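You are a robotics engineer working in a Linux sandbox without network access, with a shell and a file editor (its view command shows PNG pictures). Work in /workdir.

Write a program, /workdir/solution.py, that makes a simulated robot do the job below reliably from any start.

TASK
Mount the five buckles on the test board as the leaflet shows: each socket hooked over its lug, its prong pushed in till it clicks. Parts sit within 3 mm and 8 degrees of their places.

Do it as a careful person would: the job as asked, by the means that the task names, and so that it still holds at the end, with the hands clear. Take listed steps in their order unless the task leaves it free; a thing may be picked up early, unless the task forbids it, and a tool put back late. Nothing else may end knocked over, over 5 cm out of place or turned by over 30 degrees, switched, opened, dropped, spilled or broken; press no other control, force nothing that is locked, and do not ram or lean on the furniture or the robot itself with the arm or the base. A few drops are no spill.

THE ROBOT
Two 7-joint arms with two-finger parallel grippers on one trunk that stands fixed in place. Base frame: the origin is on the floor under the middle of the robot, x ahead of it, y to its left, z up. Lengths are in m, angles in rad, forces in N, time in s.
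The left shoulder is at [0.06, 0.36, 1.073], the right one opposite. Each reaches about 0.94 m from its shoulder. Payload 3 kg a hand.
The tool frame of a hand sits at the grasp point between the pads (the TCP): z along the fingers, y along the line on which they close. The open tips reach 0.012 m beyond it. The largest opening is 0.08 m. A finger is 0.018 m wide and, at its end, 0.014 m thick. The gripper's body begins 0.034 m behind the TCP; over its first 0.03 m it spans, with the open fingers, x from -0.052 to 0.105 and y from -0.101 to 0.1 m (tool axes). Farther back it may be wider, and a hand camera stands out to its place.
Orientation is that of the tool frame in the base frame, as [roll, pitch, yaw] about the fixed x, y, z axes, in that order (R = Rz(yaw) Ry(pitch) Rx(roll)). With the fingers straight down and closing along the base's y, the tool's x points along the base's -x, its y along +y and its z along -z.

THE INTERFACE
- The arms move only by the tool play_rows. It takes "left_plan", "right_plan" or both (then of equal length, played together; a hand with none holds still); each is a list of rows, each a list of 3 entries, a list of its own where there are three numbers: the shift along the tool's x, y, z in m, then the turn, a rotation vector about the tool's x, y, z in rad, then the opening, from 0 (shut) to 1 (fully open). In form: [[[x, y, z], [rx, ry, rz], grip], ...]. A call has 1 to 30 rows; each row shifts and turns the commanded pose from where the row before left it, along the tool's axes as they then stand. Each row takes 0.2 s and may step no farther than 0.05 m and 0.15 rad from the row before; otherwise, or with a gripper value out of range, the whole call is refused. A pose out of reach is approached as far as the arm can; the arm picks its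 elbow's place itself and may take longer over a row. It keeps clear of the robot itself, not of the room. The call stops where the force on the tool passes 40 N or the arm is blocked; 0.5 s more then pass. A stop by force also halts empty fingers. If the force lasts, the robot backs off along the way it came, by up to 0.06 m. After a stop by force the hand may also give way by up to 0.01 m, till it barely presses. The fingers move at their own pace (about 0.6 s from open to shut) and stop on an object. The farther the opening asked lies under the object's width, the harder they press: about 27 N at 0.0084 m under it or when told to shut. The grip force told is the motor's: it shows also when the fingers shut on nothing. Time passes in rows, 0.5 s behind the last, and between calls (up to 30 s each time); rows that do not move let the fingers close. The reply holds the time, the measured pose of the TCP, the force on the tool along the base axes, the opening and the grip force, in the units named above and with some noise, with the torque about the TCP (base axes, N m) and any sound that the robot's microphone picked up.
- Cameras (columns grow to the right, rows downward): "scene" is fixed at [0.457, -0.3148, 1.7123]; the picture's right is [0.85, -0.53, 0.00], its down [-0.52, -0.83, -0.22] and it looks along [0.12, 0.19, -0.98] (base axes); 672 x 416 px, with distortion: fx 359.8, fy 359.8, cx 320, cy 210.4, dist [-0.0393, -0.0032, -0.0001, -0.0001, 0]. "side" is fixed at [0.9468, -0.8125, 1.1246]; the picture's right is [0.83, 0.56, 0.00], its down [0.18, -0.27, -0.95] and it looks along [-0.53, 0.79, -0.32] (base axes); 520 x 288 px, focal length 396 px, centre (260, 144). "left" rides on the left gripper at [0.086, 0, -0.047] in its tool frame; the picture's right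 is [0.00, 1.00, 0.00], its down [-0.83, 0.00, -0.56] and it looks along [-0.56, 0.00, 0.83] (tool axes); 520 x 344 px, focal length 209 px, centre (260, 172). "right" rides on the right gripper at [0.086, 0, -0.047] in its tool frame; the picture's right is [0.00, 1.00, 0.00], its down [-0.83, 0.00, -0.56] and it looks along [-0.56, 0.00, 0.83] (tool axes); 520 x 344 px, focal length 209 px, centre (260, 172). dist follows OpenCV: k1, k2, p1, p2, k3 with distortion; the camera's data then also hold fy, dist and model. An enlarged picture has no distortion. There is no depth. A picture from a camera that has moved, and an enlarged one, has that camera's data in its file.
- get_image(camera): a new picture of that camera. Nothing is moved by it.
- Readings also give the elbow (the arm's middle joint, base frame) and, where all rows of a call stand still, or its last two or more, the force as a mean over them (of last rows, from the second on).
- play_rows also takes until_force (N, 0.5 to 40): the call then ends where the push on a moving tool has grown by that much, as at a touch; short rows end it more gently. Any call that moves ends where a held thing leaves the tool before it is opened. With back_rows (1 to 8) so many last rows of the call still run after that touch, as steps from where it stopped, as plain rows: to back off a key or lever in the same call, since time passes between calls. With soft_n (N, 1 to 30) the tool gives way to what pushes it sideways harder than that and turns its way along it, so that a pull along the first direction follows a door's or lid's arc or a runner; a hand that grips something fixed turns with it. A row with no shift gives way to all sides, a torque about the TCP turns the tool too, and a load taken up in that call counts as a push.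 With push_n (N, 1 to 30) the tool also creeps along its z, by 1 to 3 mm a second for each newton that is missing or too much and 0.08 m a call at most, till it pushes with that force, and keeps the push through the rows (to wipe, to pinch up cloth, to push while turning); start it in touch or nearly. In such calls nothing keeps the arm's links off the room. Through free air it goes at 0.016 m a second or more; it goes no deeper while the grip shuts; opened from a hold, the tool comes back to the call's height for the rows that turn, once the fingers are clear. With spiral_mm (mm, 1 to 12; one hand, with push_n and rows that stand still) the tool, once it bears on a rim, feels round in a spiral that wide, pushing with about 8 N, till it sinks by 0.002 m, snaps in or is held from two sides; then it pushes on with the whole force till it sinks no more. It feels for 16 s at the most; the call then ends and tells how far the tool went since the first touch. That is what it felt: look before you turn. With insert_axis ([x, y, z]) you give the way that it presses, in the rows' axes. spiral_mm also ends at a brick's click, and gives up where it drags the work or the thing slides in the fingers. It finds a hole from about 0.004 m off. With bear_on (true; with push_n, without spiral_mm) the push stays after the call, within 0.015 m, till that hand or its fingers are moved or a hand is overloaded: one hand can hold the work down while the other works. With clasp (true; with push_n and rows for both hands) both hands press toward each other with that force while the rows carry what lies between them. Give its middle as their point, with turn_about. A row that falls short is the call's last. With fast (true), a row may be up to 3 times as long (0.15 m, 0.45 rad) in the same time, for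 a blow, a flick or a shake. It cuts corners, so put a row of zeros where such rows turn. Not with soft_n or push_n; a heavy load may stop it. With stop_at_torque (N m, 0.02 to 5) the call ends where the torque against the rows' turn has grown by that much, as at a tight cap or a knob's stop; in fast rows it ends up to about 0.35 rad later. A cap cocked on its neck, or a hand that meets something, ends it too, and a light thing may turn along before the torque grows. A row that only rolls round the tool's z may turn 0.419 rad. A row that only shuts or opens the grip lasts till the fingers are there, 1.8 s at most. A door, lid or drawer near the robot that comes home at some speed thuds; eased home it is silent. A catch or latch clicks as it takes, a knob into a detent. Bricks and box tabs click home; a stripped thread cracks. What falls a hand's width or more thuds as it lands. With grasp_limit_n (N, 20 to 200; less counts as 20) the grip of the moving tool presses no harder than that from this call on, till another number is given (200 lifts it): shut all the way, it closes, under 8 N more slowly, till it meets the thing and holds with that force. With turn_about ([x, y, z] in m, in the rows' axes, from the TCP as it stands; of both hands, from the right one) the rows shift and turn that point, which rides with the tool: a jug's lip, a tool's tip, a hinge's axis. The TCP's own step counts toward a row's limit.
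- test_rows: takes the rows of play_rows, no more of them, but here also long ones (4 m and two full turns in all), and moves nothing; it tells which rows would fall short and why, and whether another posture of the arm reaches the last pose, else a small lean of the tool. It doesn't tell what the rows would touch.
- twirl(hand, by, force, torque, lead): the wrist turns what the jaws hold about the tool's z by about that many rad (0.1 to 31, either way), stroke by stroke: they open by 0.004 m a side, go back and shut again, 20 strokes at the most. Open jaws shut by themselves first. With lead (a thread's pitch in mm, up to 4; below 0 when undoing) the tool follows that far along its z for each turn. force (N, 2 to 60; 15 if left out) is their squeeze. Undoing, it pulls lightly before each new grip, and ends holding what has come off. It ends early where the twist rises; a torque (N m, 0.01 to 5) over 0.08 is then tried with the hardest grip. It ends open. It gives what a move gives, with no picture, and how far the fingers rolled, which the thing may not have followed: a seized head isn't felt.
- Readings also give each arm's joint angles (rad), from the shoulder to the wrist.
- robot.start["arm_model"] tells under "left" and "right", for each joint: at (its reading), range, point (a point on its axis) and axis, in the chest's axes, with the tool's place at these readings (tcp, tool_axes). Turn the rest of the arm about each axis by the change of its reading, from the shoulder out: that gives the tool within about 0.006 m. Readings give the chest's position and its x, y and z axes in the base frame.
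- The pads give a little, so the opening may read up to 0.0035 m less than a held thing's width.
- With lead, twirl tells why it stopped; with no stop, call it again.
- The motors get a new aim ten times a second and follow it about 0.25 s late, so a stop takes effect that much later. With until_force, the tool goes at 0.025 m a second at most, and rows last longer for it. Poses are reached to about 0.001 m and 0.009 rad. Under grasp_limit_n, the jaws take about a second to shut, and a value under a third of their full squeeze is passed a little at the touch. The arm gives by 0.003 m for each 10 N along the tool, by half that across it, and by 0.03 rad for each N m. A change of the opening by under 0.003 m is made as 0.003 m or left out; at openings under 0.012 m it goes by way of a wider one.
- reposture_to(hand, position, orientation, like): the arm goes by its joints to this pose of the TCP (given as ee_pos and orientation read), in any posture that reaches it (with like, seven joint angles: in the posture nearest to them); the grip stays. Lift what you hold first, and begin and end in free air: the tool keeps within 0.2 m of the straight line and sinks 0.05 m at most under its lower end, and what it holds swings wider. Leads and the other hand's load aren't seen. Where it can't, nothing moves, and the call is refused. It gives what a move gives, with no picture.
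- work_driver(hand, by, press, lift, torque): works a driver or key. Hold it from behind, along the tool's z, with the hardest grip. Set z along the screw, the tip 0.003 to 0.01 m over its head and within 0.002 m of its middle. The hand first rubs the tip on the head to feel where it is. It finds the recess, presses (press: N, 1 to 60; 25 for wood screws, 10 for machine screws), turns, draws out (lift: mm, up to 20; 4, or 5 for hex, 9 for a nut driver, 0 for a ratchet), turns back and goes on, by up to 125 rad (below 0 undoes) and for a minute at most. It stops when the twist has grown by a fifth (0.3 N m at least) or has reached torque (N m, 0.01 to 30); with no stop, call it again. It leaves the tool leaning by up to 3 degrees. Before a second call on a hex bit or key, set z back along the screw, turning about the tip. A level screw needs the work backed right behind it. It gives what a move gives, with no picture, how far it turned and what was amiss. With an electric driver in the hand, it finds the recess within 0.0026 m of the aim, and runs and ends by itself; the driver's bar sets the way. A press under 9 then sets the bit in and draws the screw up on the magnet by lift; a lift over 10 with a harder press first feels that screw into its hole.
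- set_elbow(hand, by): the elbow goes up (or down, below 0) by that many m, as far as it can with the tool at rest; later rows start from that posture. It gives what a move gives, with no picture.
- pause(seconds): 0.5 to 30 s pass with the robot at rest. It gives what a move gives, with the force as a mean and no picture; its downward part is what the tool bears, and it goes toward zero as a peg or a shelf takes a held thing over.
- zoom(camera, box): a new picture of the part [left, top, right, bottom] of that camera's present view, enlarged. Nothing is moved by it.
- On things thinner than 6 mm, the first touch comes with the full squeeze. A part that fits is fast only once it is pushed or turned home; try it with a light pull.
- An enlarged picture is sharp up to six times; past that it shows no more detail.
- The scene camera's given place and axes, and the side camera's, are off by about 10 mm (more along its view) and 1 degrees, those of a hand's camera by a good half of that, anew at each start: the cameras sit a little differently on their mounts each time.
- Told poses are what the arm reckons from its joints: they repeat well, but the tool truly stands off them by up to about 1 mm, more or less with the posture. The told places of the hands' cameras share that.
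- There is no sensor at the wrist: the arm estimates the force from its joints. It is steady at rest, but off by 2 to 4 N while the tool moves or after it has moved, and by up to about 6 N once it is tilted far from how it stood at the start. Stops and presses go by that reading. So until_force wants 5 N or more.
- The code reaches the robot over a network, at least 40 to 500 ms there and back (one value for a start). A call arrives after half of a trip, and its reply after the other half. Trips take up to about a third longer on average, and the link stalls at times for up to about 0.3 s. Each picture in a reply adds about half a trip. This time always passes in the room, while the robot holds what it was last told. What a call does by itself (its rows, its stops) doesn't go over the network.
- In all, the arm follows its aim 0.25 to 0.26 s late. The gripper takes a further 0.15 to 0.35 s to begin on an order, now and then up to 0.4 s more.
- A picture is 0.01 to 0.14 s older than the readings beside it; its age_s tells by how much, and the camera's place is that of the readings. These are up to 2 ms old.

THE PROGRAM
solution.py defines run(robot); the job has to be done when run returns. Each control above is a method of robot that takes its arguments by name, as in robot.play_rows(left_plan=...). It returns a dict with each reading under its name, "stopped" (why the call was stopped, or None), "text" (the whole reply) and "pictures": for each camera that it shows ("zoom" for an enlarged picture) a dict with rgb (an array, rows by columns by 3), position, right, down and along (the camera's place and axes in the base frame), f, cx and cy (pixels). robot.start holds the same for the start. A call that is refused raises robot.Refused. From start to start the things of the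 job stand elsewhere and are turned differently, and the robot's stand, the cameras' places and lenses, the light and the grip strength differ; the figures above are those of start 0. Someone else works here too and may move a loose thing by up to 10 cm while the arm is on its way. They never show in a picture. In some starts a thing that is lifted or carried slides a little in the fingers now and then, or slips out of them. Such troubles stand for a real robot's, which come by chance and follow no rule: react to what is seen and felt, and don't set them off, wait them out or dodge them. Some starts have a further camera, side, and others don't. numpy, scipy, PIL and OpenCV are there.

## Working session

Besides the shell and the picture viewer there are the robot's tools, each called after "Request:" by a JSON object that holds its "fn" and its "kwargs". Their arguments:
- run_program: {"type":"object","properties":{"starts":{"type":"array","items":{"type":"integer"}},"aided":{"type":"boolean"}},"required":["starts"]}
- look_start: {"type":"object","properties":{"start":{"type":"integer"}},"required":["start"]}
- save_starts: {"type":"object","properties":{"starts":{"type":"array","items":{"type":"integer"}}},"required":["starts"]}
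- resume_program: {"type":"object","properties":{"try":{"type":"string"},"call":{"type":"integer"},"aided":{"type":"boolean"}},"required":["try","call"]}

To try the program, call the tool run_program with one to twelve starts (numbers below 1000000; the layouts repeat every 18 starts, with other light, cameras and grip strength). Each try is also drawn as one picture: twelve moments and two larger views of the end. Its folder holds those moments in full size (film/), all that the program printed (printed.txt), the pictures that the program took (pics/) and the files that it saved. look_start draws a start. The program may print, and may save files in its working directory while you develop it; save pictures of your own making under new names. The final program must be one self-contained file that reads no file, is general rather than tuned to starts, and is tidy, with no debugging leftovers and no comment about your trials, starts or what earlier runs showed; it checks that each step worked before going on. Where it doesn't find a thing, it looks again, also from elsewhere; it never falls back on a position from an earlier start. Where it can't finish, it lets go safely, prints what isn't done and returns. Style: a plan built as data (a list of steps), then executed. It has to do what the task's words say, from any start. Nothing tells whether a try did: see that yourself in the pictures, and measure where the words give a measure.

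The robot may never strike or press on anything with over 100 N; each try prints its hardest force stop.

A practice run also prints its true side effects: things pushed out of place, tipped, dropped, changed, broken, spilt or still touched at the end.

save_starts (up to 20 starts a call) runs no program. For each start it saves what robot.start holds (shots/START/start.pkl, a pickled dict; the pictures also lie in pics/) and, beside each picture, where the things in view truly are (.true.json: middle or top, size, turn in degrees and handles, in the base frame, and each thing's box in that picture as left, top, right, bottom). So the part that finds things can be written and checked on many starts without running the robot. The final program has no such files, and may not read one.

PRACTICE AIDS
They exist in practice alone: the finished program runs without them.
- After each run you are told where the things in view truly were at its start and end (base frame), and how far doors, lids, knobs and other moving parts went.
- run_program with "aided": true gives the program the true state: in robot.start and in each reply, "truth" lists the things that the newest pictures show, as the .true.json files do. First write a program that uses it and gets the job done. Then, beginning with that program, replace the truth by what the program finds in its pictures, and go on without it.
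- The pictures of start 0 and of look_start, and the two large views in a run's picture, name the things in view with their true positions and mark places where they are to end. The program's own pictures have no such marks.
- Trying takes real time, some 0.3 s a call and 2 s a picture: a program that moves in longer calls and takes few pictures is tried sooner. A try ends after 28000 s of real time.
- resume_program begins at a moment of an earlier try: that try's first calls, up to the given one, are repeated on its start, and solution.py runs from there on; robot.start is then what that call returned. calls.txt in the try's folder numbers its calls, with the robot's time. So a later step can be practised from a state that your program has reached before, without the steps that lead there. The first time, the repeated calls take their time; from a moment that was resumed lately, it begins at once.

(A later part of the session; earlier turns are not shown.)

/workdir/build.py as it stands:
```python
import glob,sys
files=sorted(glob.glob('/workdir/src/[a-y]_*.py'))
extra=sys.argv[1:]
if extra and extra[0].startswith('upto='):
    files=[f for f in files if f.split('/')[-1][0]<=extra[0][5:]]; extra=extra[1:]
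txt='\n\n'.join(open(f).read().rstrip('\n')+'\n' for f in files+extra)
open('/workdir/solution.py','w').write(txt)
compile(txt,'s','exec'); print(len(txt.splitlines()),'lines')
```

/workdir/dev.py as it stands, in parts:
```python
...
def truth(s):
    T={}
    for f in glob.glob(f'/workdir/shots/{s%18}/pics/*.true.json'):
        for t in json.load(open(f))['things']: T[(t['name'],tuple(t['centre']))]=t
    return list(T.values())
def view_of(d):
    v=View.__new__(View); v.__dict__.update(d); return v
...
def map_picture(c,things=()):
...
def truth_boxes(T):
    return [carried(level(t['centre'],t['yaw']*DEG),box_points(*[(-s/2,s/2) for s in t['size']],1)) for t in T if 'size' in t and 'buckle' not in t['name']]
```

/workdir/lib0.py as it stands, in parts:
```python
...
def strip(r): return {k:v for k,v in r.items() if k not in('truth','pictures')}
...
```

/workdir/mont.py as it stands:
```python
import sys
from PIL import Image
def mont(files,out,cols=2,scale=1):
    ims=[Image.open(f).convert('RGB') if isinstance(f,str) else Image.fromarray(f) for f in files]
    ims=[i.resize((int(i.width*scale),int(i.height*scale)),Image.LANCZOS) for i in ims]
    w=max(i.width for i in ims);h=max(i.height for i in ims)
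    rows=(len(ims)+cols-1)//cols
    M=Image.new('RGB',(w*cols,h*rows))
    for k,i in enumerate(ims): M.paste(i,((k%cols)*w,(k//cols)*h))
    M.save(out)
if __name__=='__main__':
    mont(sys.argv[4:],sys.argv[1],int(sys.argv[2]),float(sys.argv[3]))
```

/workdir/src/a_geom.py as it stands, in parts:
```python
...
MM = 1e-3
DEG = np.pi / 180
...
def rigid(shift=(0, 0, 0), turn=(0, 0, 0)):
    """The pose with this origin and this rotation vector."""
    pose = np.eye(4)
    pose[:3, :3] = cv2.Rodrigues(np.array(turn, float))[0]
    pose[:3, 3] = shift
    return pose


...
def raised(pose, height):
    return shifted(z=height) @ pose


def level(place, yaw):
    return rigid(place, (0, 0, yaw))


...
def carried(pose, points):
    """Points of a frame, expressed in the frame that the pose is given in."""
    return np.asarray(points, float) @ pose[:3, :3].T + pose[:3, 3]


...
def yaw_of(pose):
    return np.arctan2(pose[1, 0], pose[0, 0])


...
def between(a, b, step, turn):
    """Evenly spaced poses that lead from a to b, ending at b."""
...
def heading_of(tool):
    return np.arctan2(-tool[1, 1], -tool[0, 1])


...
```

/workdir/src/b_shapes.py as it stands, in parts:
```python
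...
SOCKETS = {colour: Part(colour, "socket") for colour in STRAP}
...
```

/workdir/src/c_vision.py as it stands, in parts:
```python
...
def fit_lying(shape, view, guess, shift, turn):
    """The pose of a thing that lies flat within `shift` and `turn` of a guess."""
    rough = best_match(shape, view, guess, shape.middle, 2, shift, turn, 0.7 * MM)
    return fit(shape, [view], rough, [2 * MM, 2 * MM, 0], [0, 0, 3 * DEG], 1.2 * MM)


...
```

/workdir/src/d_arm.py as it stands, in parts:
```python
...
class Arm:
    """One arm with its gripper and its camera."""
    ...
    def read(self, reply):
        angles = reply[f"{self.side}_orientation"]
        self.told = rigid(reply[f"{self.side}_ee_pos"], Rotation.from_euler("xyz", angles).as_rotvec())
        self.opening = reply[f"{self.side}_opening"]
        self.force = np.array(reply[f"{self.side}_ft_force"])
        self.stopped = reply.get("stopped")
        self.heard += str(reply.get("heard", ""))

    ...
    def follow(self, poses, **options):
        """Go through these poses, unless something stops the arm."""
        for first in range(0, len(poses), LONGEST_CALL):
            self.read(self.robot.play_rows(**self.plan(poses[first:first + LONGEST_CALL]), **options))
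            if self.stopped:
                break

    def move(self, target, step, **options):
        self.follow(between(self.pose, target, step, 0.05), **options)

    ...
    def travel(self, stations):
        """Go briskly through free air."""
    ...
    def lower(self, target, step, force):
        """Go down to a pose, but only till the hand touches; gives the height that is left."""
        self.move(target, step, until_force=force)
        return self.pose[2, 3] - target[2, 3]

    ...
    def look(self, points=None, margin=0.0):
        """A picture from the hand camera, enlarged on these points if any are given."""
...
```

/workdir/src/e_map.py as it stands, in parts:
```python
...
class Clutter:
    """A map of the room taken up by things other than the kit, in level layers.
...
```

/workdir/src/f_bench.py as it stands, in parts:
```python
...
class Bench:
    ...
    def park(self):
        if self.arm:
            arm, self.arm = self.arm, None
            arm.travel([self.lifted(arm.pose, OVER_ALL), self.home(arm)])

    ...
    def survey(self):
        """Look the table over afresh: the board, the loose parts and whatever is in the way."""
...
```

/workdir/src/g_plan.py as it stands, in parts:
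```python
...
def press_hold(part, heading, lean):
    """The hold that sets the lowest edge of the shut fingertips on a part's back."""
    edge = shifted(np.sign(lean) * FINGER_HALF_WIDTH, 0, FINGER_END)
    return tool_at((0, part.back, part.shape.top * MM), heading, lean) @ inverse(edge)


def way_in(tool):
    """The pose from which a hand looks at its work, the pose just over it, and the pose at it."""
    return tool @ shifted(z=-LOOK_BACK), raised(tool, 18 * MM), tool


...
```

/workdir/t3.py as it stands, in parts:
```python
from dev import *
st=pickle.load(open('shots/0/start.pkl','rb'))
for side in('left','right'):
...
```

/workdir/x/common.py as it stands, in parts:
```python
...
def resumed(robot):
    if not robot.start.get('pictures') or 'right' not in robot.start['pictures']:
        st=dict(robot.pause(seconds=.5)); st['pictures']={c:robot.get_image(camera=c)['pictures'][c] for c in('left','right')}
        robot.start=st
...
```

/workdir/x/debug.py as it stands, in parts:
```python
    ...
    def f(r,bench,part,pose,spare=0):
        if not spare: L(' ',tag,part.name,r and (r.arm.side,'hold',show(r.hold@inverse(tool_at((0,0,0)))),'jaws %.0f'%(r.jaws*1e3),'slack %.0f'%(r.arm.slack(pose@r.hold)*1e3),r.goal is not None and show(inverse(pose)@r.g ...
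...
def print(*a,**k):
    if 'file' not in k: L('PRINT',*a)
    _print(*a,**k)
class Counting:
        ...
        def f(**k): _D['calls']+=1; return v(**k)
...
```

```bash
cd /workdir/runs/011_start0 && ls film | head -20; sed -n 50,66p calls.txt | cut -c1-250; ls pics | head -80 | tr '\n' ' '; cd /workdir; cat t4.py; sed -n 1,200p dev.py
```

```text
00_0s.png
01_26s.png
02_49s.png
03_75s.png
04_102s.png
05_130s.png
06_167s.png
07_208s.png
08_257s.png
09_321s.png
10_399s.png
11_486s.png
50 64.0 s zoom
51 65.4 s play_rows
52 66.8 s play_rows
53 69.2 s play_rows
54 70.3 s play_rows
55 71.9 s play_rows
56 73.1 s play_rows
57 73.2 s zoom
58 75.0 s play_rows
59 76.1 s pause
60 76.2 s zoom
61 77.5 s play_rows
62 78.9 s play_rows
63 81.2 s play_rows
64 83.3 s play_rows
65 84.7 s play_rows
66 85.9 s play_rows
000_left.json 000_left.png 000_right.json 000_right.png 000_scene.json 000_scene.png 000_side.json 000_side.png 009_right.json 009_right.png 012_right.json 012_right.png 016_right.json 016_right.png 019_right.json 019_right.png 023_right.json 023_right.png 027_right.json 027_right.png 028_zoom.json 028_zoom.png 029_zoom.json 029_zoom.png 030_zoom.json 030_zoom.png 031_zoom.json 031_zoom.png 032_zoom.json 032_zoom.png 033_zoom.json 033_zoom.png 034_zoom.json 034_zoom.png 035_zoom.json 035_zoom.png 036_zoom.json 036_zoom.png 040_right.json 040_right.png 041_zoom.json 041_zoom.png 045_right.json 045_right.png 049_right.json 049_right.png 052_right.json 052_right.png 056_right.json 056_right.png 060_zoom.json 060_zoom.png 068_zoom.json 068_zoom.png 072_zoom.json 072_zoom.png 080_zoom.json 080_zoom.png 084_zoom.json 084_zoom.png 092_zoom.json 092_zoom.png 096_zoom.json 096_zoom.png 105_zoom.json 105_zoom.png 114_zoom.json 114_zoom.png 118_zoom.json 118_zoom.png 126_zoom.json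 126_zoom.png 135_zoom.json 135_zoom.png 139_zoom.json 139_zoom.png 147_zoom.json 147_zoom.png 156_zoom.json 156_zoom.png from dev import *
ims=[];ms=[]
for s in(9,17,10,7,14,2):
    d=pickle.load(open(f'runs/010_start{s}/survey.pkl','rb')); board=d['board']
    t=time.time(); V=[view_of(v) for v in d['views']]
    for v in d['cal']:
        v=view_of(v); v.camera=v.told@d['fix']; V.append(v)
    T=d['truth']+truth(s); P=truth_parts(T,board[2,3]-.016)
    known=[carried(p,part.shape.corners) for part,p in P.items()]+[carried(board,box_points((-.158,.158),(-.08,.08),(0,0)))]
    c=Clutter(board,V,known)
    ims.append(map_picture(c,known+truth_boxes(T)))
    v=view_of(d['views'][4]); m=table_mask(v,board); im=v.rgb.astype(np.uint8); im[m>0]=im[m>0]//2+np.uint8([0,100,100]); ms.append(im)
mont(ims+ms[:3],'tmp/o.png',3,.9)
import glob,pickle,time,sys,json
exec(''.join(open(f).read() for f in sorted(glob.glob('/workdir/src/[a-y]_*.py'))))
from mont import mont
np.set_printoptions(precision=3,suppress=True,linewidth=200)
def overlay(view,items,zoom=2,gamma=.75):
    im=cv2.resize((255*(view.rgb.clip(0,255)/255)**gamma).astype(np.uint8),None,fx=zoom,fy=zoom,interpolation=cv2.INTER_CUBIC)
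    for k,(shape,pose) in enumerate(items):
        q=view.project(carried(pose,shape.points)); ok=view.shows(q)&shape.visible_from(carried(inverse(pose),view.camera[:3,3]))
        for p in q[ok]: cv2.circle(im,tuple(np.round((p+.5)*zoom-.5).astype(int)),1,[(0,255,255),(255,0,255),(255,255,255)][k%3],-1)
    return im
def show(T): return np.r_[T[:3,3]*1e3,turn_of(T)/DEG].round(2)
def truth(s):
    T={}
    for f in glob.glob(f'/workdir/shots/{s%18}/pics/*.true.json'):
        for t in json.load(open(f))['things']: T[(t['name'],tuple(t['centre']))]=t
    return list(T.values())
def view_of(d):
    v=View.__new__(View); v.__dict__.update(d); return v
def truth_parts(T,z):
    out={}
    for part in PARTS:
        for t in T:
            if t['name']=='buckle '+part.kind and abs(t['size'][0]-part.width)<.0015:
                out[part]=level([*t['centre'][:2],z],t['yaw']*DEG)@shifted(0,-part.shape.middle[1])
    return out
def map_picture(c,things=()):
    occ=c.distances==0
    h=np.where(occ.any(0),c.LAYERS-np.argmax(occ[::-1],0),0)
    im=cv2.applyColorMap((np.sqrt(h/31)*255).astype(np.uint8),cv2.COLORMAP_TURBO)[...,::-1].copy()
    im[h==0]=200; im[(c.to_edge==0)&(h==0)]=90
    im=cv2.resize(im,None,fx=2,fy=2,interpolation=cv2.INTER_NEAREST)
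    for L,col in((5,(0,0,0)),(10,(255,255,255))):
        cs,_=cv2.findContours(cv2.resize(occ[L].astype(np.uint8),None,fx=2,fy=2,interpolation=0),cv2.RETR_LIST,cv2.CHAIN_APPROX_NONE); cv2.drawContours(im,cs,-1,col,1)
    for pts in things: cv2.polylines(im,[cv2.convexHull(np.round(c.cells(pts)[:,:2]*2+.5).astype(np.int32))],True,(255,0,255),1)
    return np.ascontiguousarray(im[::-1])
def truth_boxes(T):
    return [carried(level(t['centre'],t['yaw']*DEG),box_points(*[(-s/2,s/2) for s in t['size']],1)) for t in T if 'size' in t and 'buckle' not in t['name']]
```

```bash
cd /workdir && cat > t6.py <<'EOF'
from dev import *
run_dir=sys.argv[1]; k=sys.argv[2] if len(sys.argv)>2 else '1'
d=pickle.load(open(f'{run_dir}/map{k}.pkl','rb')); V=[view_of(dict(v,rgb=v['rgb'].astype(np.float32))) for v in d['views']]
c=Clutter(d['board'],V,d['kit'])
s=int(run_dir.split('start')[-1].strip('/'))
mont([map_picture(c,d['kit']+truth_boxes(truth(s)))]+[v.rgb.astype(np.uint8) for v in V[:5]],'tmp/o.png',3,1)
EOF
python3 t6.py runs/011_start0; python3 mont.py tmp/p.png 2 1 runs/011_start0/film/03_75s.png runs/011_start0/film/04_102s.png runs/011_start0/ov_016.jpg runs/011_start0/ov_019.jpg
```

```text
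(no output)
```

View /workdir/tmp/o.png

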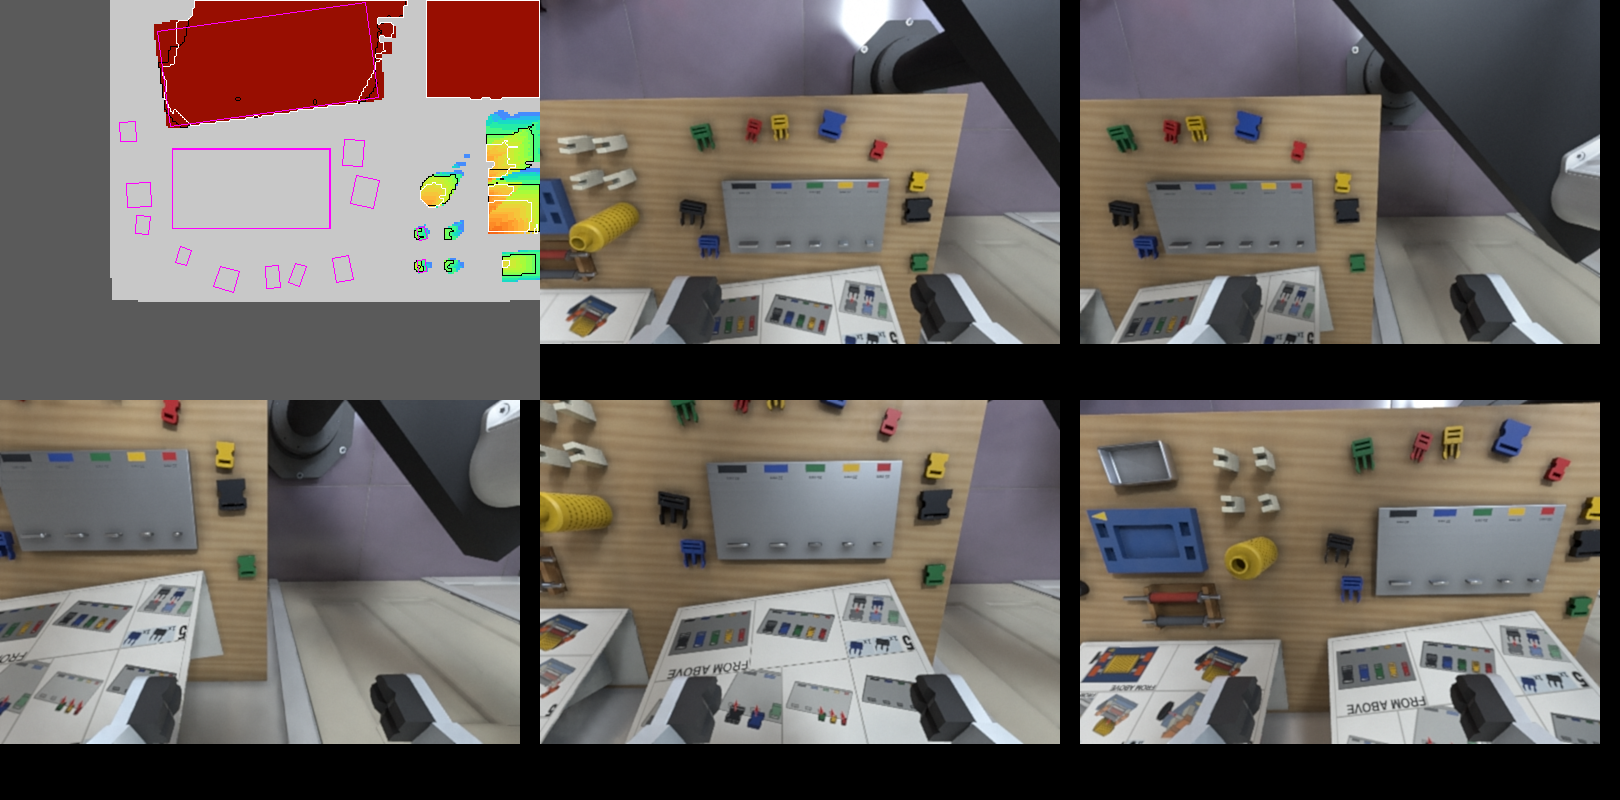

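View /workdir/tmp/p.png

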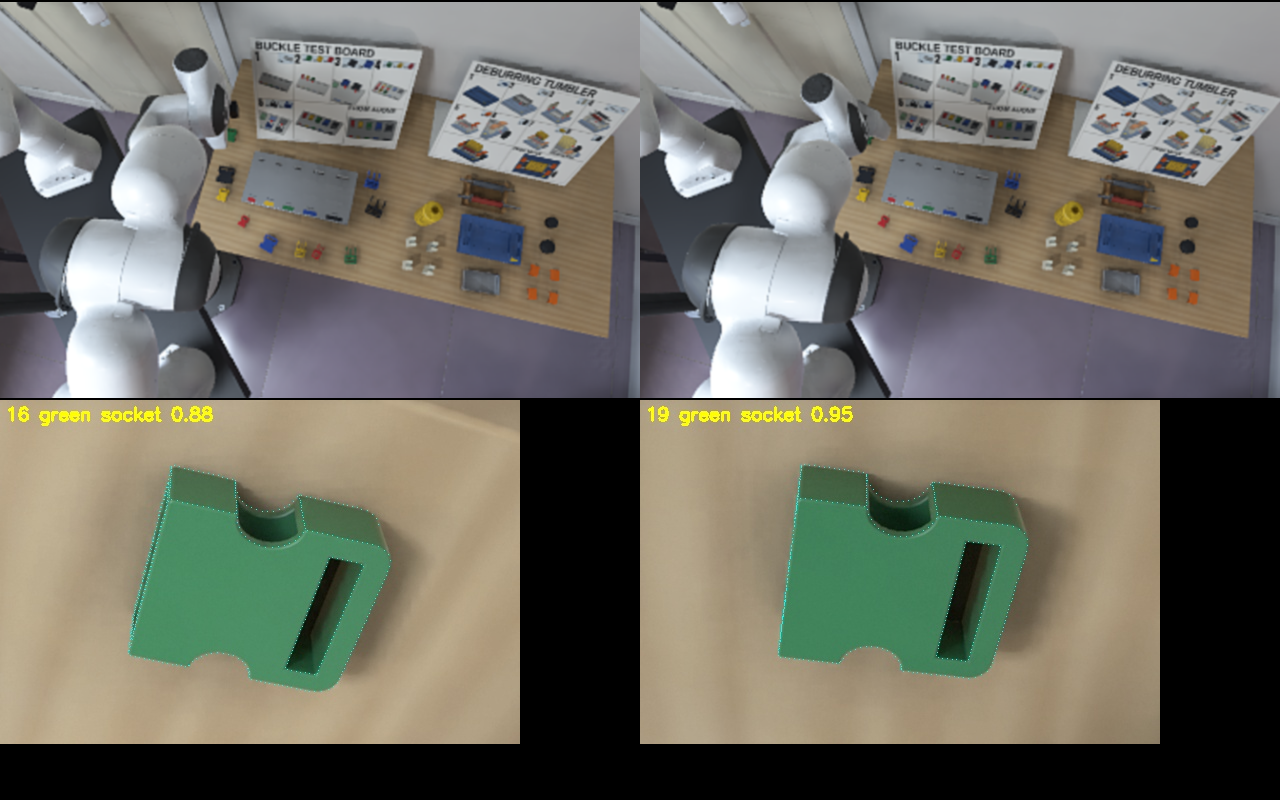

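```bash
cd /workdir && cat x/common.py | head -60; cat > x/e5.py <<'EOF'
np.set_printoptions(precision=3,suppress=True,linewidth=200)
def run(robot):
    def pose(r): return rigid(r['right_ee_pos'],Rotation.from_euler('xyz',r['right_orientation']).as_rotvec())
    def rep(t,r): print(t,np.array(r['right_ee_pos'])*1e3,'head %.1f'%(heading_of(pose(r))/DEG),'F',r['right_ft_force'],'M',r['right_moment'],'q',r['right_joint angles'],r['right_elbow'],r.get('stopped'))
    rep('start',robot.start)
    r=robot.play_rows(right_plan=[[[0,0,.0025],[0,0,0],0]]); rep('press',r)
    for k in range(9):
        r=robot.play_rows(right_plan=[[[0,0,0],[0,0,.048],0]]); rep(k,r)
    r=robot.play_rows(right_plan=[[[0,0,-.02],[0,0,0],0]]); rep('up',r)
EOF
python3 build.py x/e5.py
```

```text
import pickle
np.set_printoptions(precision=3,suppress=True,linewidth=200)
def show(T): return np.r_[T[:3,3]*1e3,turn_of(T)/DEG].round(2)
_n=[0]
def dump(view,items,tag,zoom=1.5):
    im=cv2.resize((255*(view.rgb.clip(0,255)/255)**.75).astype(np.uint8),None,fx=zoom,fy=zoom,interpolation=cv2.INTER_CUBIC)
    for k,(shape,pose) in enumerate(items):
        q=view.project(carried(pose,shape.points)); ok=view.shows(q)&shape.visible_from(carried(inverse(pose),view.camera[:3,3]))
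        for p in q[ok]: cv2.circle(im,tuple(np.round((p+.5)*zoom-.5).astype(int).tolist()),1,[(0,255,255),(255,0,255),(255,255,255)][k%3],-1)
    cv2.putText(im,tag,(5,20),0,.6,(255,255,0),2)
    _n[0]+=1; cv2.imwrite('ov_%03d.jpg'%_n[0],im[...,::-1])
def truth_part(T,part):
    for t in T:
        if t['name']=='buckle '+part.kind and abs(t['size'][0]-part.width)<.0015: return t
def truth_pose(T,part,z):
    t=truth_part(T,part); return level([*t['centre'][:2],z],t['yaw']*DEG)@shifted(0,-part.shape.middle[1])
def quick_cal(arm,board):
    yaw=yaw_of(board); views=[]
    for h,lean,d,sl in((0,0,.24,25),(40,-20,.22,25),(-40,-20,.22,25),(0,15,.24,45),(0,-25,.22,10)):
        arm.move(arm.viewpoint(carried(board,(0,-.01,0)),yaw+h*DEG,d,sl*DEG,lean*DEG)); arm.rest()
        views.append(arm.look())
    board,arm.fix,sup=calibrate(views); print('cal',show(board),show(arm.fix),sup)
    return board
def resumed(robot):
    if not robot.start.get('pictures') or 'right' not in robot.start['pictures']:
        st=dict(robot.pause(seconds=.5)); st['pictures']={c:robot.get_image(camera=c)['pictures'][c] for c in('left','right')}
        robot.start=st
def up(p,z): return shifted(z=z)@p
def rep(arm,tag,ref):
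    print('  ',tag,'rel',show(inverse(ref)@arm.pose@inverse(tool_at((0,0,0)))),'F',carried(inverse(level((0,0,0),yaw_of(ref))),arm.force).round(1),'open',arm.opening,'stop',(arm.stopped or '')[:70])
1420 lines
```

Request:
{"fn": "resume_program", "kwargs": {"try": "011_start0", "call": 53}}

```text
start 0: the program ran to its end; ended at 78 s after 11 calls; force stops 1, the hardest at 40 N; side effects: none; picture: runs/012_start0/film.png
truly, at the start (base frame, m): buckle socket middle [0.389, -0.078, 0.726], turned -62.0 degrees; buckle socket middle [0.376, 0.024, 0.726], turned -51.0 degrees; buckle socket middle [0.486, 0.178, 0.726], turned -42.0 degrees; buckle socket middle [0.417, -0.171, 0.726], turned -62.0 degrees; buckle socket middle [0.413, 0.073, 0.727], turned -42.0 degrees; buckle prong middle [0.524, -0.265, 0.726], turned -64.0 degrees; buckle prong middle [0.485, -0.233, 0.726], turned -42.0 degrees; buckle prong middle [0.596, -0.322, 0.726], turned -35.0 degrees; buckle prong middle [0.775, -0.172, 0.726], turned -49.0 degrees; buckle prong middle [0.737, -0.243, 0.727], turned -57.0 degrees; leaflet middle [0.778, 0.075, 0.853], turned -37.0 degrees; door lever middle [0.538, 0.554, 1.021], turned to -0.0 degrees (shut 0.0, open 40.0); test board middle [0.58, -0.078, 0.736], turned -45.0 degrees; bearing block middle [0.711, -0.428, 0.743], turned -39.0 degrees; bearing block middle [0.757, -0.382, 0.743], turned -31.0 degrees
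truly, at the end (base frame, m): buckle socket middle [0.389, -0.078, 0.726], turned -62.0 degrees; buckle socket middle [0.376, 0.024, 0.726], turned -51.0 degrees; buckle socket middle [0.489, 0.179, 0.726], turned -60.0 degrees; buckle socket middle [0.417, -0.171, 0.726], turned -62.0 degrees; buckle socket middle [0.413, 0.073, 0.727], turned -42.0 degrees; buckle prong middle [0.524, -0.265, 0.726], turned -64.0 degrees; buckle prong middle [0.485, -0.233, 0.726], turned -42.0 degrees; buckle prong middle [0.596, -0.322, 0.726], turned -35.0 degrees; buckle prong middle [0.775, -0.172, 0.726], turned -49.0 degrees; buckle prong middle [0.737, -0.243, 0.727], turned -57.0 degrees; test board middle [0.58, -0.078, 0.736], turned -45.0 degrees; door lever middle [0.538, 0.554, 1.021], turned to -0.0 degrees (shut 0.0, open 40.0); leaflet middle [0.778, 0.075, 0.853], turned -37.0 degrees; door middle [0.334, 0.758, 0.999], turned to 0.0 degrees (shut 0.0, open 100.0)
truly, parts that move: door lever turns from 0 (shut) to 40 (open) degrees: -0 at the start, -0 to -0 on the way, -0 at the end; door turns from 0 (shut) to 100 (open) degrees: 0 at the start, 0 to 0 on the way, 0 at the end
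start [485.6 178.  744.6] head -116.7 F [-0.2, 0.9, 0.3] M [-0.09, 0.2, -0.09] q [0.637, 0.932, 0.302, 1.576, -0.384, 0.695, 1.587] [0.287, -0.162, 1.198] stopped in row 9 (right hand): the force on the tool changed by as much as was asked; the commanded pose now lies on the row's line, as far along as the tool got
press [485.9 178.1 744.5] head -116.7 F [-1.1, -0.3, 4.2] M [-0.04, 0.2, -0.06] q [0.637, 0.932, 0.302, 1.574, -0.384, 0.693, 1.587] [0.287, -0.162, 1.198] None
0 [486.3 177.3 744.5] head -119.5 F [-0.5, -0.3, 6.8] M [-0.16, 0.26, 0.02] q [0.642, 0.929, 0.291, 1.58, -0.374, 0.684, 1.628] [0.2862, -0.161, 1.1991] None
1 [486.7 177.4 744.5] head -122.5 F [-1.2, -0.2, 8.1] M [-0.15, 0.18, -0.08] q [0.651, 0.929, 0.283, 1.576, -0.358, 0.688, 1.672] [0.2851, -0.1601, 1.1991] None
2 [486.1 177.2 744.5] head -125.2 F [0.3, 0.4, 5.7] M [-0.16, 0.05, 0.09] q [0.66, 0.925, 0.274, 1.583, -0.347, 0.679, 1.716] [0.284, -0.159, 1.2] None
3 [486.5 177.6 744.5] head -127.9 F [-1.2, 0.4, 6.7] M [-0.16, 0.02, -0.02] q [0.667, 0.925, 0.264, 1.58, -0.335, 0.681, 1.754] [0.2829, -0.157, 1.2] None
4 [486.4 176.9 744.5] head -130.5 F [0.7, -0.1, 4.4] M [0.08, 0.29, -0.08] q [0.674, 0.92, 0.255, 1.585, -0.325, 0.675, 1.794] [0.2809, -0.157, 1.2009] None
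5 [486.2 177.5 744.4] head -133.5 F [-0.2, 1.0, 4.8] M [-0.16, 0.24, 0.03] q [0.684, 0.92, 0.244, 1.583, -0.312, 0.674, 1.84] [0.28, -0.1552, 1.201] None
6 [486.1 177.4 744.5] head -135.9 F [-0.5, 0.6, 4.8] M [-0.16, 0.16, 0.0] q [0.691, 0.92, 0.237, 1.581, -0.3, 0.677, 1.874] [0.2789, -0.1542, 1.2011] None
7 [486.4 177.5 744.5] head -138.7 F [-1.0, 0.9, 5.7] M [-0.15, 0.01, -0.11] q [0.7, 0.918, 0.227, 1.58, -0.288, 0.677, 1.916] [0.278, -0.153, 1.201] None
8 [486.7 177.5 744.5] head -139.1 F [-0.5, 0.6, 0.7] M [-0.02, -0.01, -0.16] q [0.707, 0.916, 0.218, 1.58, -0.274, 0.677, 1.915] [0.276, -0.1521, 1.201] stopped in row 1 (right hand): the force on the tool passed its limit at 40 N (the readings are from after the stop); the commanded pose is now the measured one
up [485.9 177.2 763.6] head -139.1 F [0.2, 0.4, 0.5] M [-0.15, 0.17, -0.03] q [0.703, 0.874, 0.223, 1.6, -0.265, 0.698, 1.909] [0.2719, -0.1562, 1.2141] None
```

```bash
cd /workdir && cat > x/e5.py <<'EOF'
np.set_printoptions(precision=3,suppress=True,linewidth=200)
def run(robot):
    def pose(r): return rigid(r['right_ee_pos'],Rotation.from_euler('xyz',r['right_orientation']).as_rotvec())
    def rep(t,r): print(t,np.array(r['right_ee_pos'])*1e3,'head %.1f'%(heading_of(pose(r))/DEG),'F',r['right_ft_force'],(r.get('stopped') or '')[:80])
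    def again(r):
        if r.get('stopped'):
            r=robot.play_rows(right_plan=[[[0,0,.001],[0,0,0],0]]*8,until_force=6)
            r=robot.play_rows(right_plan=[[[0,0,.0025],[0,0,0],0]]); rep(' again',r)
    r=robot.play_rows(right_plan=[[[0,0,.0025],[0,0,0],0]]); rep('press',r)
    for k in range(6):
        r=robot.play_rows(right_plan=[[[0,.004*(-1)**k,0],[0,0,0],0]]*6); rep('shift y',r); again(r)
    for k in range(4):
        r=robot.play_rows(right_plan=[[[.003*(-1)**k,0,0],[0,0,0],0]]*5); rep('shift x',r); again(r)
    for k in range(6):
        r=robot.play_rows(right_plan=[[[0,0,0],[0,0,-.048*(-1)**k],0]]*9); rep('turn',r); again(r)
    for k in range(6):
        r=robot.play_rows(right_plan=[[[0,0,0],[0,0,-.048*(-1)**k],0]]*9,push_n=4); rep('turn push',r); again(r)
    r=robot.play_rows(right_plan=[[[0,0,-.02],[0,0,0],0]]); rep('up',r)
EOF
python3 build.py x/e5.py
```

```text
1429 lines
```

Request:
{"fn": "resume_program", "kwargs": {"try": "011_start0", "call": 53}}

```text
start 0: the program ran to its end; ended at 122 s after 32 calls; force stops 5, the hardest at 82 N; side effects: none; picture: runs/013_start0/film.png
truly, at the start (base frame, m): buckle socket middle [0.389, -0.078, 0.726], turned -62.0 degrees; buckle socket middle [0.376, 0.024, 0.726], turned -51.0 degrees; buckle socket middle [0.486, 0.178, 0.726], turned -42.0 degrees; buckle socket middle [0.417, -0.171, 0.726], turned -62.0 degrees; buckle socket middle [0.413, 0.073, 0.727], turned -42.0 degrees; buckle prong middle [0.524, -0.265, 0.726], turned -64.0 degrees; buckle prong middle [0.485, -0.233, 0.726], turned -42.0 degrees; buckle prong middle [0.596, -0.322, 0.726], turned -35.0 degrees; buckle prong middle [0.775, -0.172, 0.726], turned -49.0 degrees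; buckle prong middle [0.737, -0.243, 0.727], turned -57.0 degrees; leaflet middle [0.778, 0.075, 0.853], turned -37.0 degrees; door lever middle [0.538, 0.554, 1.021], turned to -0.0 degrees (shut 0.0, open 40.0); test board middle [0.58, -0.078, 0.736], turned -45.0 degrees; bearing block middle [0.711, -0.428, 0.743], turned -39.0 degrees; bearing block middle [0.757, -0.382, 0.743], turned -31.0 degrees
truly, at the end (base frame, m): buckle socket middle [0.389, -0.078, 0.726], turned -62.0 degrees; buckle socket middle [0.376, 0.024, 0.726], turned -51.0 degrees; buckle socket middle [0.484, 0.179, 0.726], turned -83.0 degrees; buckle socket middle [0.417, -0.171, 0.726], turned -62.0 degrees; buckle socket middle [0.413, 0.073, 0.727], turned -42.0 degrees; buckle prong middle [0.524, -0.265, 0.726], turned -64.0 degrees; buckle prong middle [0.485, -0.233, 0.726], turned -42.0 degrees; buckle prong middle [0.596, -0.322, 0.726], turned -35.0 degrees; buckle prong middle [0.775, -0.172, 0.726], turned -49.0 degrees; buckle prong middle [0.737, -0.243, 0.727], turned -57.0 degrees; test board middle [0.58, -0.078, 0.736], turned -45.0 degrees; door lever middle [0.538, 0.554, 1.021], turned to -0.0 degrees (shut 0.0, open 40.0); leaflet middle [0.778, 0.075, 0.853], turned -37.0 degrees; door middle [0.334, 0.758, 0.999], turned to 0.0 degrees (shut 0.0, open 100.0)
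truly, parts that move: door lever turns from 0 (shut) to 40 (open) degrees: -0 at the start, -0 to -0 on the way, -0 at the end; door turns from 0 (shut) to 100 (open) degrees: 0 at the start, 0 to 0 on the way, 0 at the end
press [485.9 178.1 744.5] head -116.7 F [-1.1, -0.3, 4.2] 
shift y [496.8 198.8 744.5] head -116.7 F [-1.1, -0.6, 7.2] 
shift y [486.6 178.3 744.2] head -116.7 F [-0.9, 3.2, 4.9] 
shift y [497.  199.1 744.4] head -116.7 F [-1.3, -1.6, 6.5] 
shift y [486.8 178.5 744.3] head -116.7 F [-1.4, 1.5, 5.7] 
shift y [497.2 198.5 744.4] head -116.7 F [-0.9, -0.9, 7.0] 
shift y [486.1 178.1 744.2] head -116.7 F [0.0, 1.9, 5.2] 
shift x [473.7 184.2 744.3] head -116.7 F [1.3, -0.3, 5.0] 
shift x [485.5 178.5 744.5] head -116.7 F [-1.5, -0.4, 7.7] 
shift x [473.8 184.3 744.5] head -116.7 F [0.1, -1.0, 7.0] 
shift x [485.8 177.9 744.5] head -116.7 F [-2.2, 0.8, 5.7] 
turn [485.8 177.7 744.5] head -92.3 F [-1.9, 0.3, 5.7] 
turn [486.3 177.5 744.5] head -109.8 F [-0.4, -0.8, 1.1] stopped in row 8 (right hand): the force on the tool passed its limit at 82 N (t
 again [486.9 177.8 744.6] head -109.8 F [-0.8, -1.0, 4.0] 
turn [487.  177.8 744.6] head -107.2 F [0.6, 0.0, 0.5] stopped in row 3 (right hand): the force on the tool passed its limit at 40 N (t
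 again [487.  178.7 744.8] head -107.2 F [0.3, -0.4, 3.3] 
turn [487.3 178.9 744.9] head -131.4 F [-0.9, -0.6, 0.8] stopped in row 9 (right hand): the force on the tool passed its limit at 40 N (t
 again [487.8 179.3 744.4] head -131.4 F [0.4, -0.9, 4.3] 
turn [487.3 179.5 744.4] head -106.7 F [-0.8, -1.2, 7.3] 
turn [488.5 179.2 744.3] head -131.4 F [-0.8, 0.4, 6.0] 
turn push [488.  178.5 744.5] head -106.6 F [-0.6, -0.5, 5.1] 
turn push [487.9 178.5 744.4] head -131.5 F [0.7, -0.1, 4.5] 
turn push [487.6 179.7 744.3] head -106.8 F [-1.1, 0.2, 6.1] 
turn push [488.  178.6 744.3] head -131.5 F [0.1, 0.8, 4.5] 
turn push [487.8 178.5 744.3] head -131.4 F [0.0, 0.9, 1.0] stopped in row 2 (right hand): the force on the tool passed its limit at 40 N (t
 again [488.2 178.9 744.4] head -131.3 F [-1.0, -0.7, 4.8] 
turn push [488.1 178.8 744.2] head -156.2 F [0.0, -0.1, 2.6] 
up [487.5 178.6 762.6] head -156.1 F [0.4, 0.5, -0.7]
```

```bash
cd /workdir && cat > x/e5.py <<'EOF'
exec(open('/workdir/x/common.py').read()) if False else None
np.set_printoptions(precision=3,suppress=True,linewidth=200)
def run(robot):
    resumed(robot)
    arm=Arm(robot,'right'); arm.jaws=0
    rng=np.random.default_rng(1)
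    part=SOCKETS['green']
    board=level((.5783,-.0775,.7346),-44.9*DEG); arm.fix=rigid(np.array([-5.3,-8.4,12.4])*MM,np.array([-.1,-.5,.7])*DEG)
    pose=board@level((-.2446,.0958,-.016),3.1*DEG)
    stats=Counter()
    def touch(hold):
        nonlocal pose
        arm.move(raised(arm.pose,.02),.01)
        arm.travel([way_in(pose@hold)[0]])
        v=arm.look(carried(pose,part.shape.corners),.02); f=fit_lying(part.shape,v,pose,.02,30*DEG); pose=f.pose
        tool=pose@hold
        arm.travel([raised(tool,.018)]); arm.lower(raised(tool,.005),.004,11); arm.lower(raised(tool,-.005),.001,6)
        return arm.pose[2,3]-tool[2,3]-.0025
    def slide(hold,depth,goal,tag):
        nonlocal pose
        st=[pose]+between(pose,goal,.004,.05)
        arm.follow([raised(s@hold,depth) for s in st]); stats[tag,'n']+=1
        if arm.stopped: stats[tag,'stop']+=1; print(tag,arm.stopped[:90]); return False
        pose=goal; return True
    hold=press_hold(part,-75*DEG,0); depth=touch(hold)
    slide(hold,depth,board@level((-.225,.04,-.016),3.1*DEG),'first')
    home=board@level((-.225,.04,-.016),0)
    for lean in (0,18,-20):
        for h in (-75,-45,-15,0,30,60):
            hold=press_hold(part,h*DEG,lean*DEG); depth=touch(hold)
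            for k in range(8):
                goal=level(carried(home,(rng.uniform(-.018,.018),rng.uniform(-.012,.018),0)),yaw_of(pose))
                if not slide(hold,depth,goal,'shift%d'%lean): depth=touch(hold)
    for lean in (18,-20):
        for h in (-45,0,30):
            hold=press_hold(part,h*DEG,lean*DEG); depth=touch(hold)
            for k in range(6):
                goal=home@level(part.shape.middle,20*DEG*(-1)**k)@rigid(-part.shape.middle)
                if not slide(hold,depth,goal,'turn%d'%lean): depth=touch(hold)
    print(dict(stats))
    arm.move(raised(arm.pose,.03),.01)
EOF
python3 build.py x/common.py x/e5.py
```

```text
1484 lines
```

Request:
{"fn": "resume_program", "kwargs": {"try": "011_start0", "call": 53}}

```text
start 0: the program crashed; ended at 71 s after 3 calls; force stops 0; side effects: none; picture: runs/014_start0/film.png
truly, at the start (base frame, m): buckle socket middle [0.389, -0.078, 0.726], turned -62.0 degrees; buckle socket middle [0.376, 0.024, 0.726], turned -51.0 degrees; buckle socket middle [0.486, 0.178, 0.726], turned -42.0 degrees; buckle socket middle [0.417, -0.171, 0.726], turned -62.0 degrees; buckle socket middle [0.413, 0.073, 0.727], turned -42.0 degrees; buckle prong middle [0.524, -0.265, 0.726], turned -64.0 degrees; buckle prong middle [0.485, -0.233, 0.726], turned -42.0 degrees; buckle prong middle [0.596, -0.322, 0.726], turned -35.0 degrees; buckle prong middle [0.775, -0.172, 0.726], turned -49.0 degrees; buckle prong middle [0.737, -0.243, 0.727], turned -57.0 degrees; leaflet middle [0.778, 0.075, 0.853], turned -37.0 degrees; door lever middle [0.538, 0.554, 1.021], turned to -0.0 degrees (shut 0.0, open 40.0); test board middle [0.58, -0.078, 0.736], turned -45.0 degrees; bearing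 block middle [0.711, -0.428, 0.743], turned -39.0 degrees; bearing block middle [0.757, -0.382, 0.743], turned -31.0 degrees
truly, at the end (base frame, m): buckle socket middle [0.389, -0.078, 0.726], turned -62.0 degrees; buckle socket middle [0.376, 0.024, 0.726], turned -51.0 degrees; buckle socket middle [0.487, 0.178, 0.726], turned -42.0 degrees; buckle socket middle [0.417, -0.171, 0.726], turned -62.0 degrees; buckle socket middle [0.413, 0.073, 0.727], turned -42.0 degrees; buckle prong middle [0.524, -0.265, 0.726], turned -64.0 degrees; buckle prong middle [0.485, -0.233, 0.726], turned -42.0 degrees; buckle prong middle [0.596, -0.322, 0.726], turned -35.0 degrees; buckle prong middle [0.775, -0.172, 0.726], turned -49.0 degrees; buckle prong middle [0.737, -0.243, 0.727], turned -57.0 degrees; test board middle [0.58, -0.078, 0.736], turned -45.0 degrees; door lever middle [0.538, 0.554, 1.021], turned to -0.0 degrees (shut 0.0, open 40.0); leaflet middle [0.778, 0.075, 0.853], turned -37.0 degrees; door middle [0.334, 0.758, 0.999], turned to 0.0 degrees (shut 0.0, open 100.0)
truly, parts that move: door lever turns from 0 (shut) to 40 (open) degrees: -0 at the start, -0 to -0 on the way, -0 at the end; door turns from 0 (shut) to 100 (open) degrees: 0 at the start, 0 to 0 on the way, 0 at the end
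Traceback (most recent call last):
  File "solution.py", line 1448, in run
    arm=Arm(robot,'right'); arm.jaws=0
  File "solution.py", line 574, in __init__
    self.shoulder = np.add(robot.start["chest position"], robot.start["arm_model"][side]["point"][0])
                                                          ~~~~~~~~~~~^^^^^^^^^^^^^
KeyError: 'arm_model'
```

```bash
cd /workdir && python3 - <<'EOF'
import pickle
s=pickle.load(open('shots/0/start.pkl','rb'))
print(s['arm_model']['left']['point'][0],s['arm_model']['right']['point'][0], s['chest position'])
import re
t=open('x/common.py').read()
t=t.replace("        robot.start=st\n","        st['arm_model']={'left':{'point':[%r]},'right':{'point':[%r]}}; st.setdefault('chest position',[0,0,1.0729])\n        robot.start=st\n"%(list(s['arm_model']['left']['point'][0]),list(s['arm_model']['right']['point'][0])))
open('x/common.py','w').write(t)
EOF
python3 build.py x/common.py x/e5.py
```

```text
[0.06, 0.36, 0.0] [0.06, -0.36, 0.0] [-0.0, 0.0001, 1.0729]
1485 lines
```

Request:
{"fn": "resume_program", "kwargs": {"try": "011_start0", "call": 53}}

```text
start 0: the program ran to its end; ended at 760 s after 401 calls; force stops 13, the hardest at 45 N; side effects: none; picture: runs/015_start0/film.png
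truly, at the start (base frame, m): buckle socket middle [0.389, -0.078, 0.726], turned -62.0 degrees; buckle socket middle [0.376, 0.024, 0.726], turned -51.0 degrees; buckle socket middle [0.486, 0.178, 0.726], turned -42.0 degrees; buckle socket middle [0.417, -0.171, 0.726], turned -62.0 degrees; buckle socket middle [0.413, 0.073, 0.727], turned -42.0 degrees; buckle prong middle [0.524, -0.265, 0.726], turned -64.0 degrees; buckle prong middle [0.485, -0.233, 0.726], turned -42.0 degrees; buckle prong middle [0.596, -0.322, 0.726], turned -35.0 degrees; buckle prong middle [0.775, -0.172, 0.726], turned -49.0 degrees; buckle prong middle [0.737, -0.243, 0.727], turned -57.0 degrees; leaflet middle [0.778, 0.075, 0.853], turned -37.0 degrees; door lever middle [0.538, 0.554, 1.021], turned to -0.0 degrees (shut 0.0, open 40.0); test board middle [0.58, -0.078, 0.736], turned -45.0 degrees; bearing block middle [0.711, -0.428, 0.743], turned -39.0 degrees; bearing block middle [0.757, -0.382, 0.743], turned -31.0 degrees
truly, at the end (base frame, m): buckle socket middle [0.389, -0.078, 0.726], turned -62.0 degrees; buckle socket middle [0.376, 0.024, 0.726], turned -51.0 degrees; buckle socket middle [0.458, 0.117, 0.726], turned -59.0 degrees; buckle socket middle [0.417, -0.171, 0.726], turned -62.0 degrees; buckle socket middle [0.413, 0.073, 0.727], turned -42.0 degrees; buckle prong middle [0.524, -0.265, 0.726], turned -64.0 degrees; buckle prong middle [0.485, -0.233, 0.726], turned -42.0 degrees; buckle prong middle [0.596, -0.322, 0.726], turned -35.0 degrees; buckle prong middle [0.775, -0.172, 0.726], turned -49.0 degrees; buckle prong middle [0.737, -0.243, 0.727], turned -57.0 degrees; test board middle [0.58, -0.078, 0.736], turned -45.0 degrees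; door lever middle [0.538, 0.554, 1.021], turned to -0.0 degrees (shut 0.0, open 40.0); leaflet middle [0.779, 0.075, 0.853], turned -37.0 degrees; door middle [0.334, 0.758, 0.999], turned to 0.0 degrees (shut 0.0, open 100.0)
truly, parts that move: door lever turns from 0 (shut) to 40 (open) degrees: -0 at the start, -0 to -0 on the way, -0 at the end; door turns from 0 (shut) to 100 (open) degrees: 0 at the start, 0 to 0 on the way, 0 at the end
shift0 stopped in row 2 (right hand): the force on the tool passed its limit at 43 N (the reading
shift0 stopped in row 5 (right hand): the force on the tool passed its limit at 42 N (the reading
shift0 stopped in row 4 (right hand): the force on the tool passed its limit at 43 N (the reading
shift0 stopped in row 4 (right hand): the force on the tool passed its limit at 42 N (the reading
shift18 stopped in row 2 (right hand): the force on the tool passed its limit at 42 N (the reading
shift-20 stopped in row 3 (right hand): the force on the tool passed its limit at 40 N (the reading
shift-20 stopped in row 2 (right hand): the force on the tool passed its limit at 45 N (the reading
turn18 stopped in row 8 (right hand): the force on the tool passed its limit at 40 N (the reading
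turn18 stopped in row 7 (right hand): the force on the tool passed its limit at 40 N (the reading
turn18 stopped in row 9 (right hand): the force on the tool passed its limit at 40 N (the reading
turn18 stopped in row 7 (right hand): the force on the tool passed its limit at 40 N (the reading
{('first', 'n'): 1, ('shift0', 'n'): 48, ('shift0', 'stop'): 4, ('shift18', 'n'): 48, ('shift18', 'stop'): 1, ('shift-20', 'n'): 48, ('shift-20', 'stop'): 2, ('turn18', 'n'): 18, ('turn18', 'stop'): 4, ('turn-20', 'n'): 18}
```

```bash
cd /workdir && cat > x/survey_only.py <<'EOF'
def _run(robot):
    b=Bench(robot); b.survey(); b.park()
EOF
python3 build.py x/debug.py x/survey_only.py
```

```text
1495 lines
```

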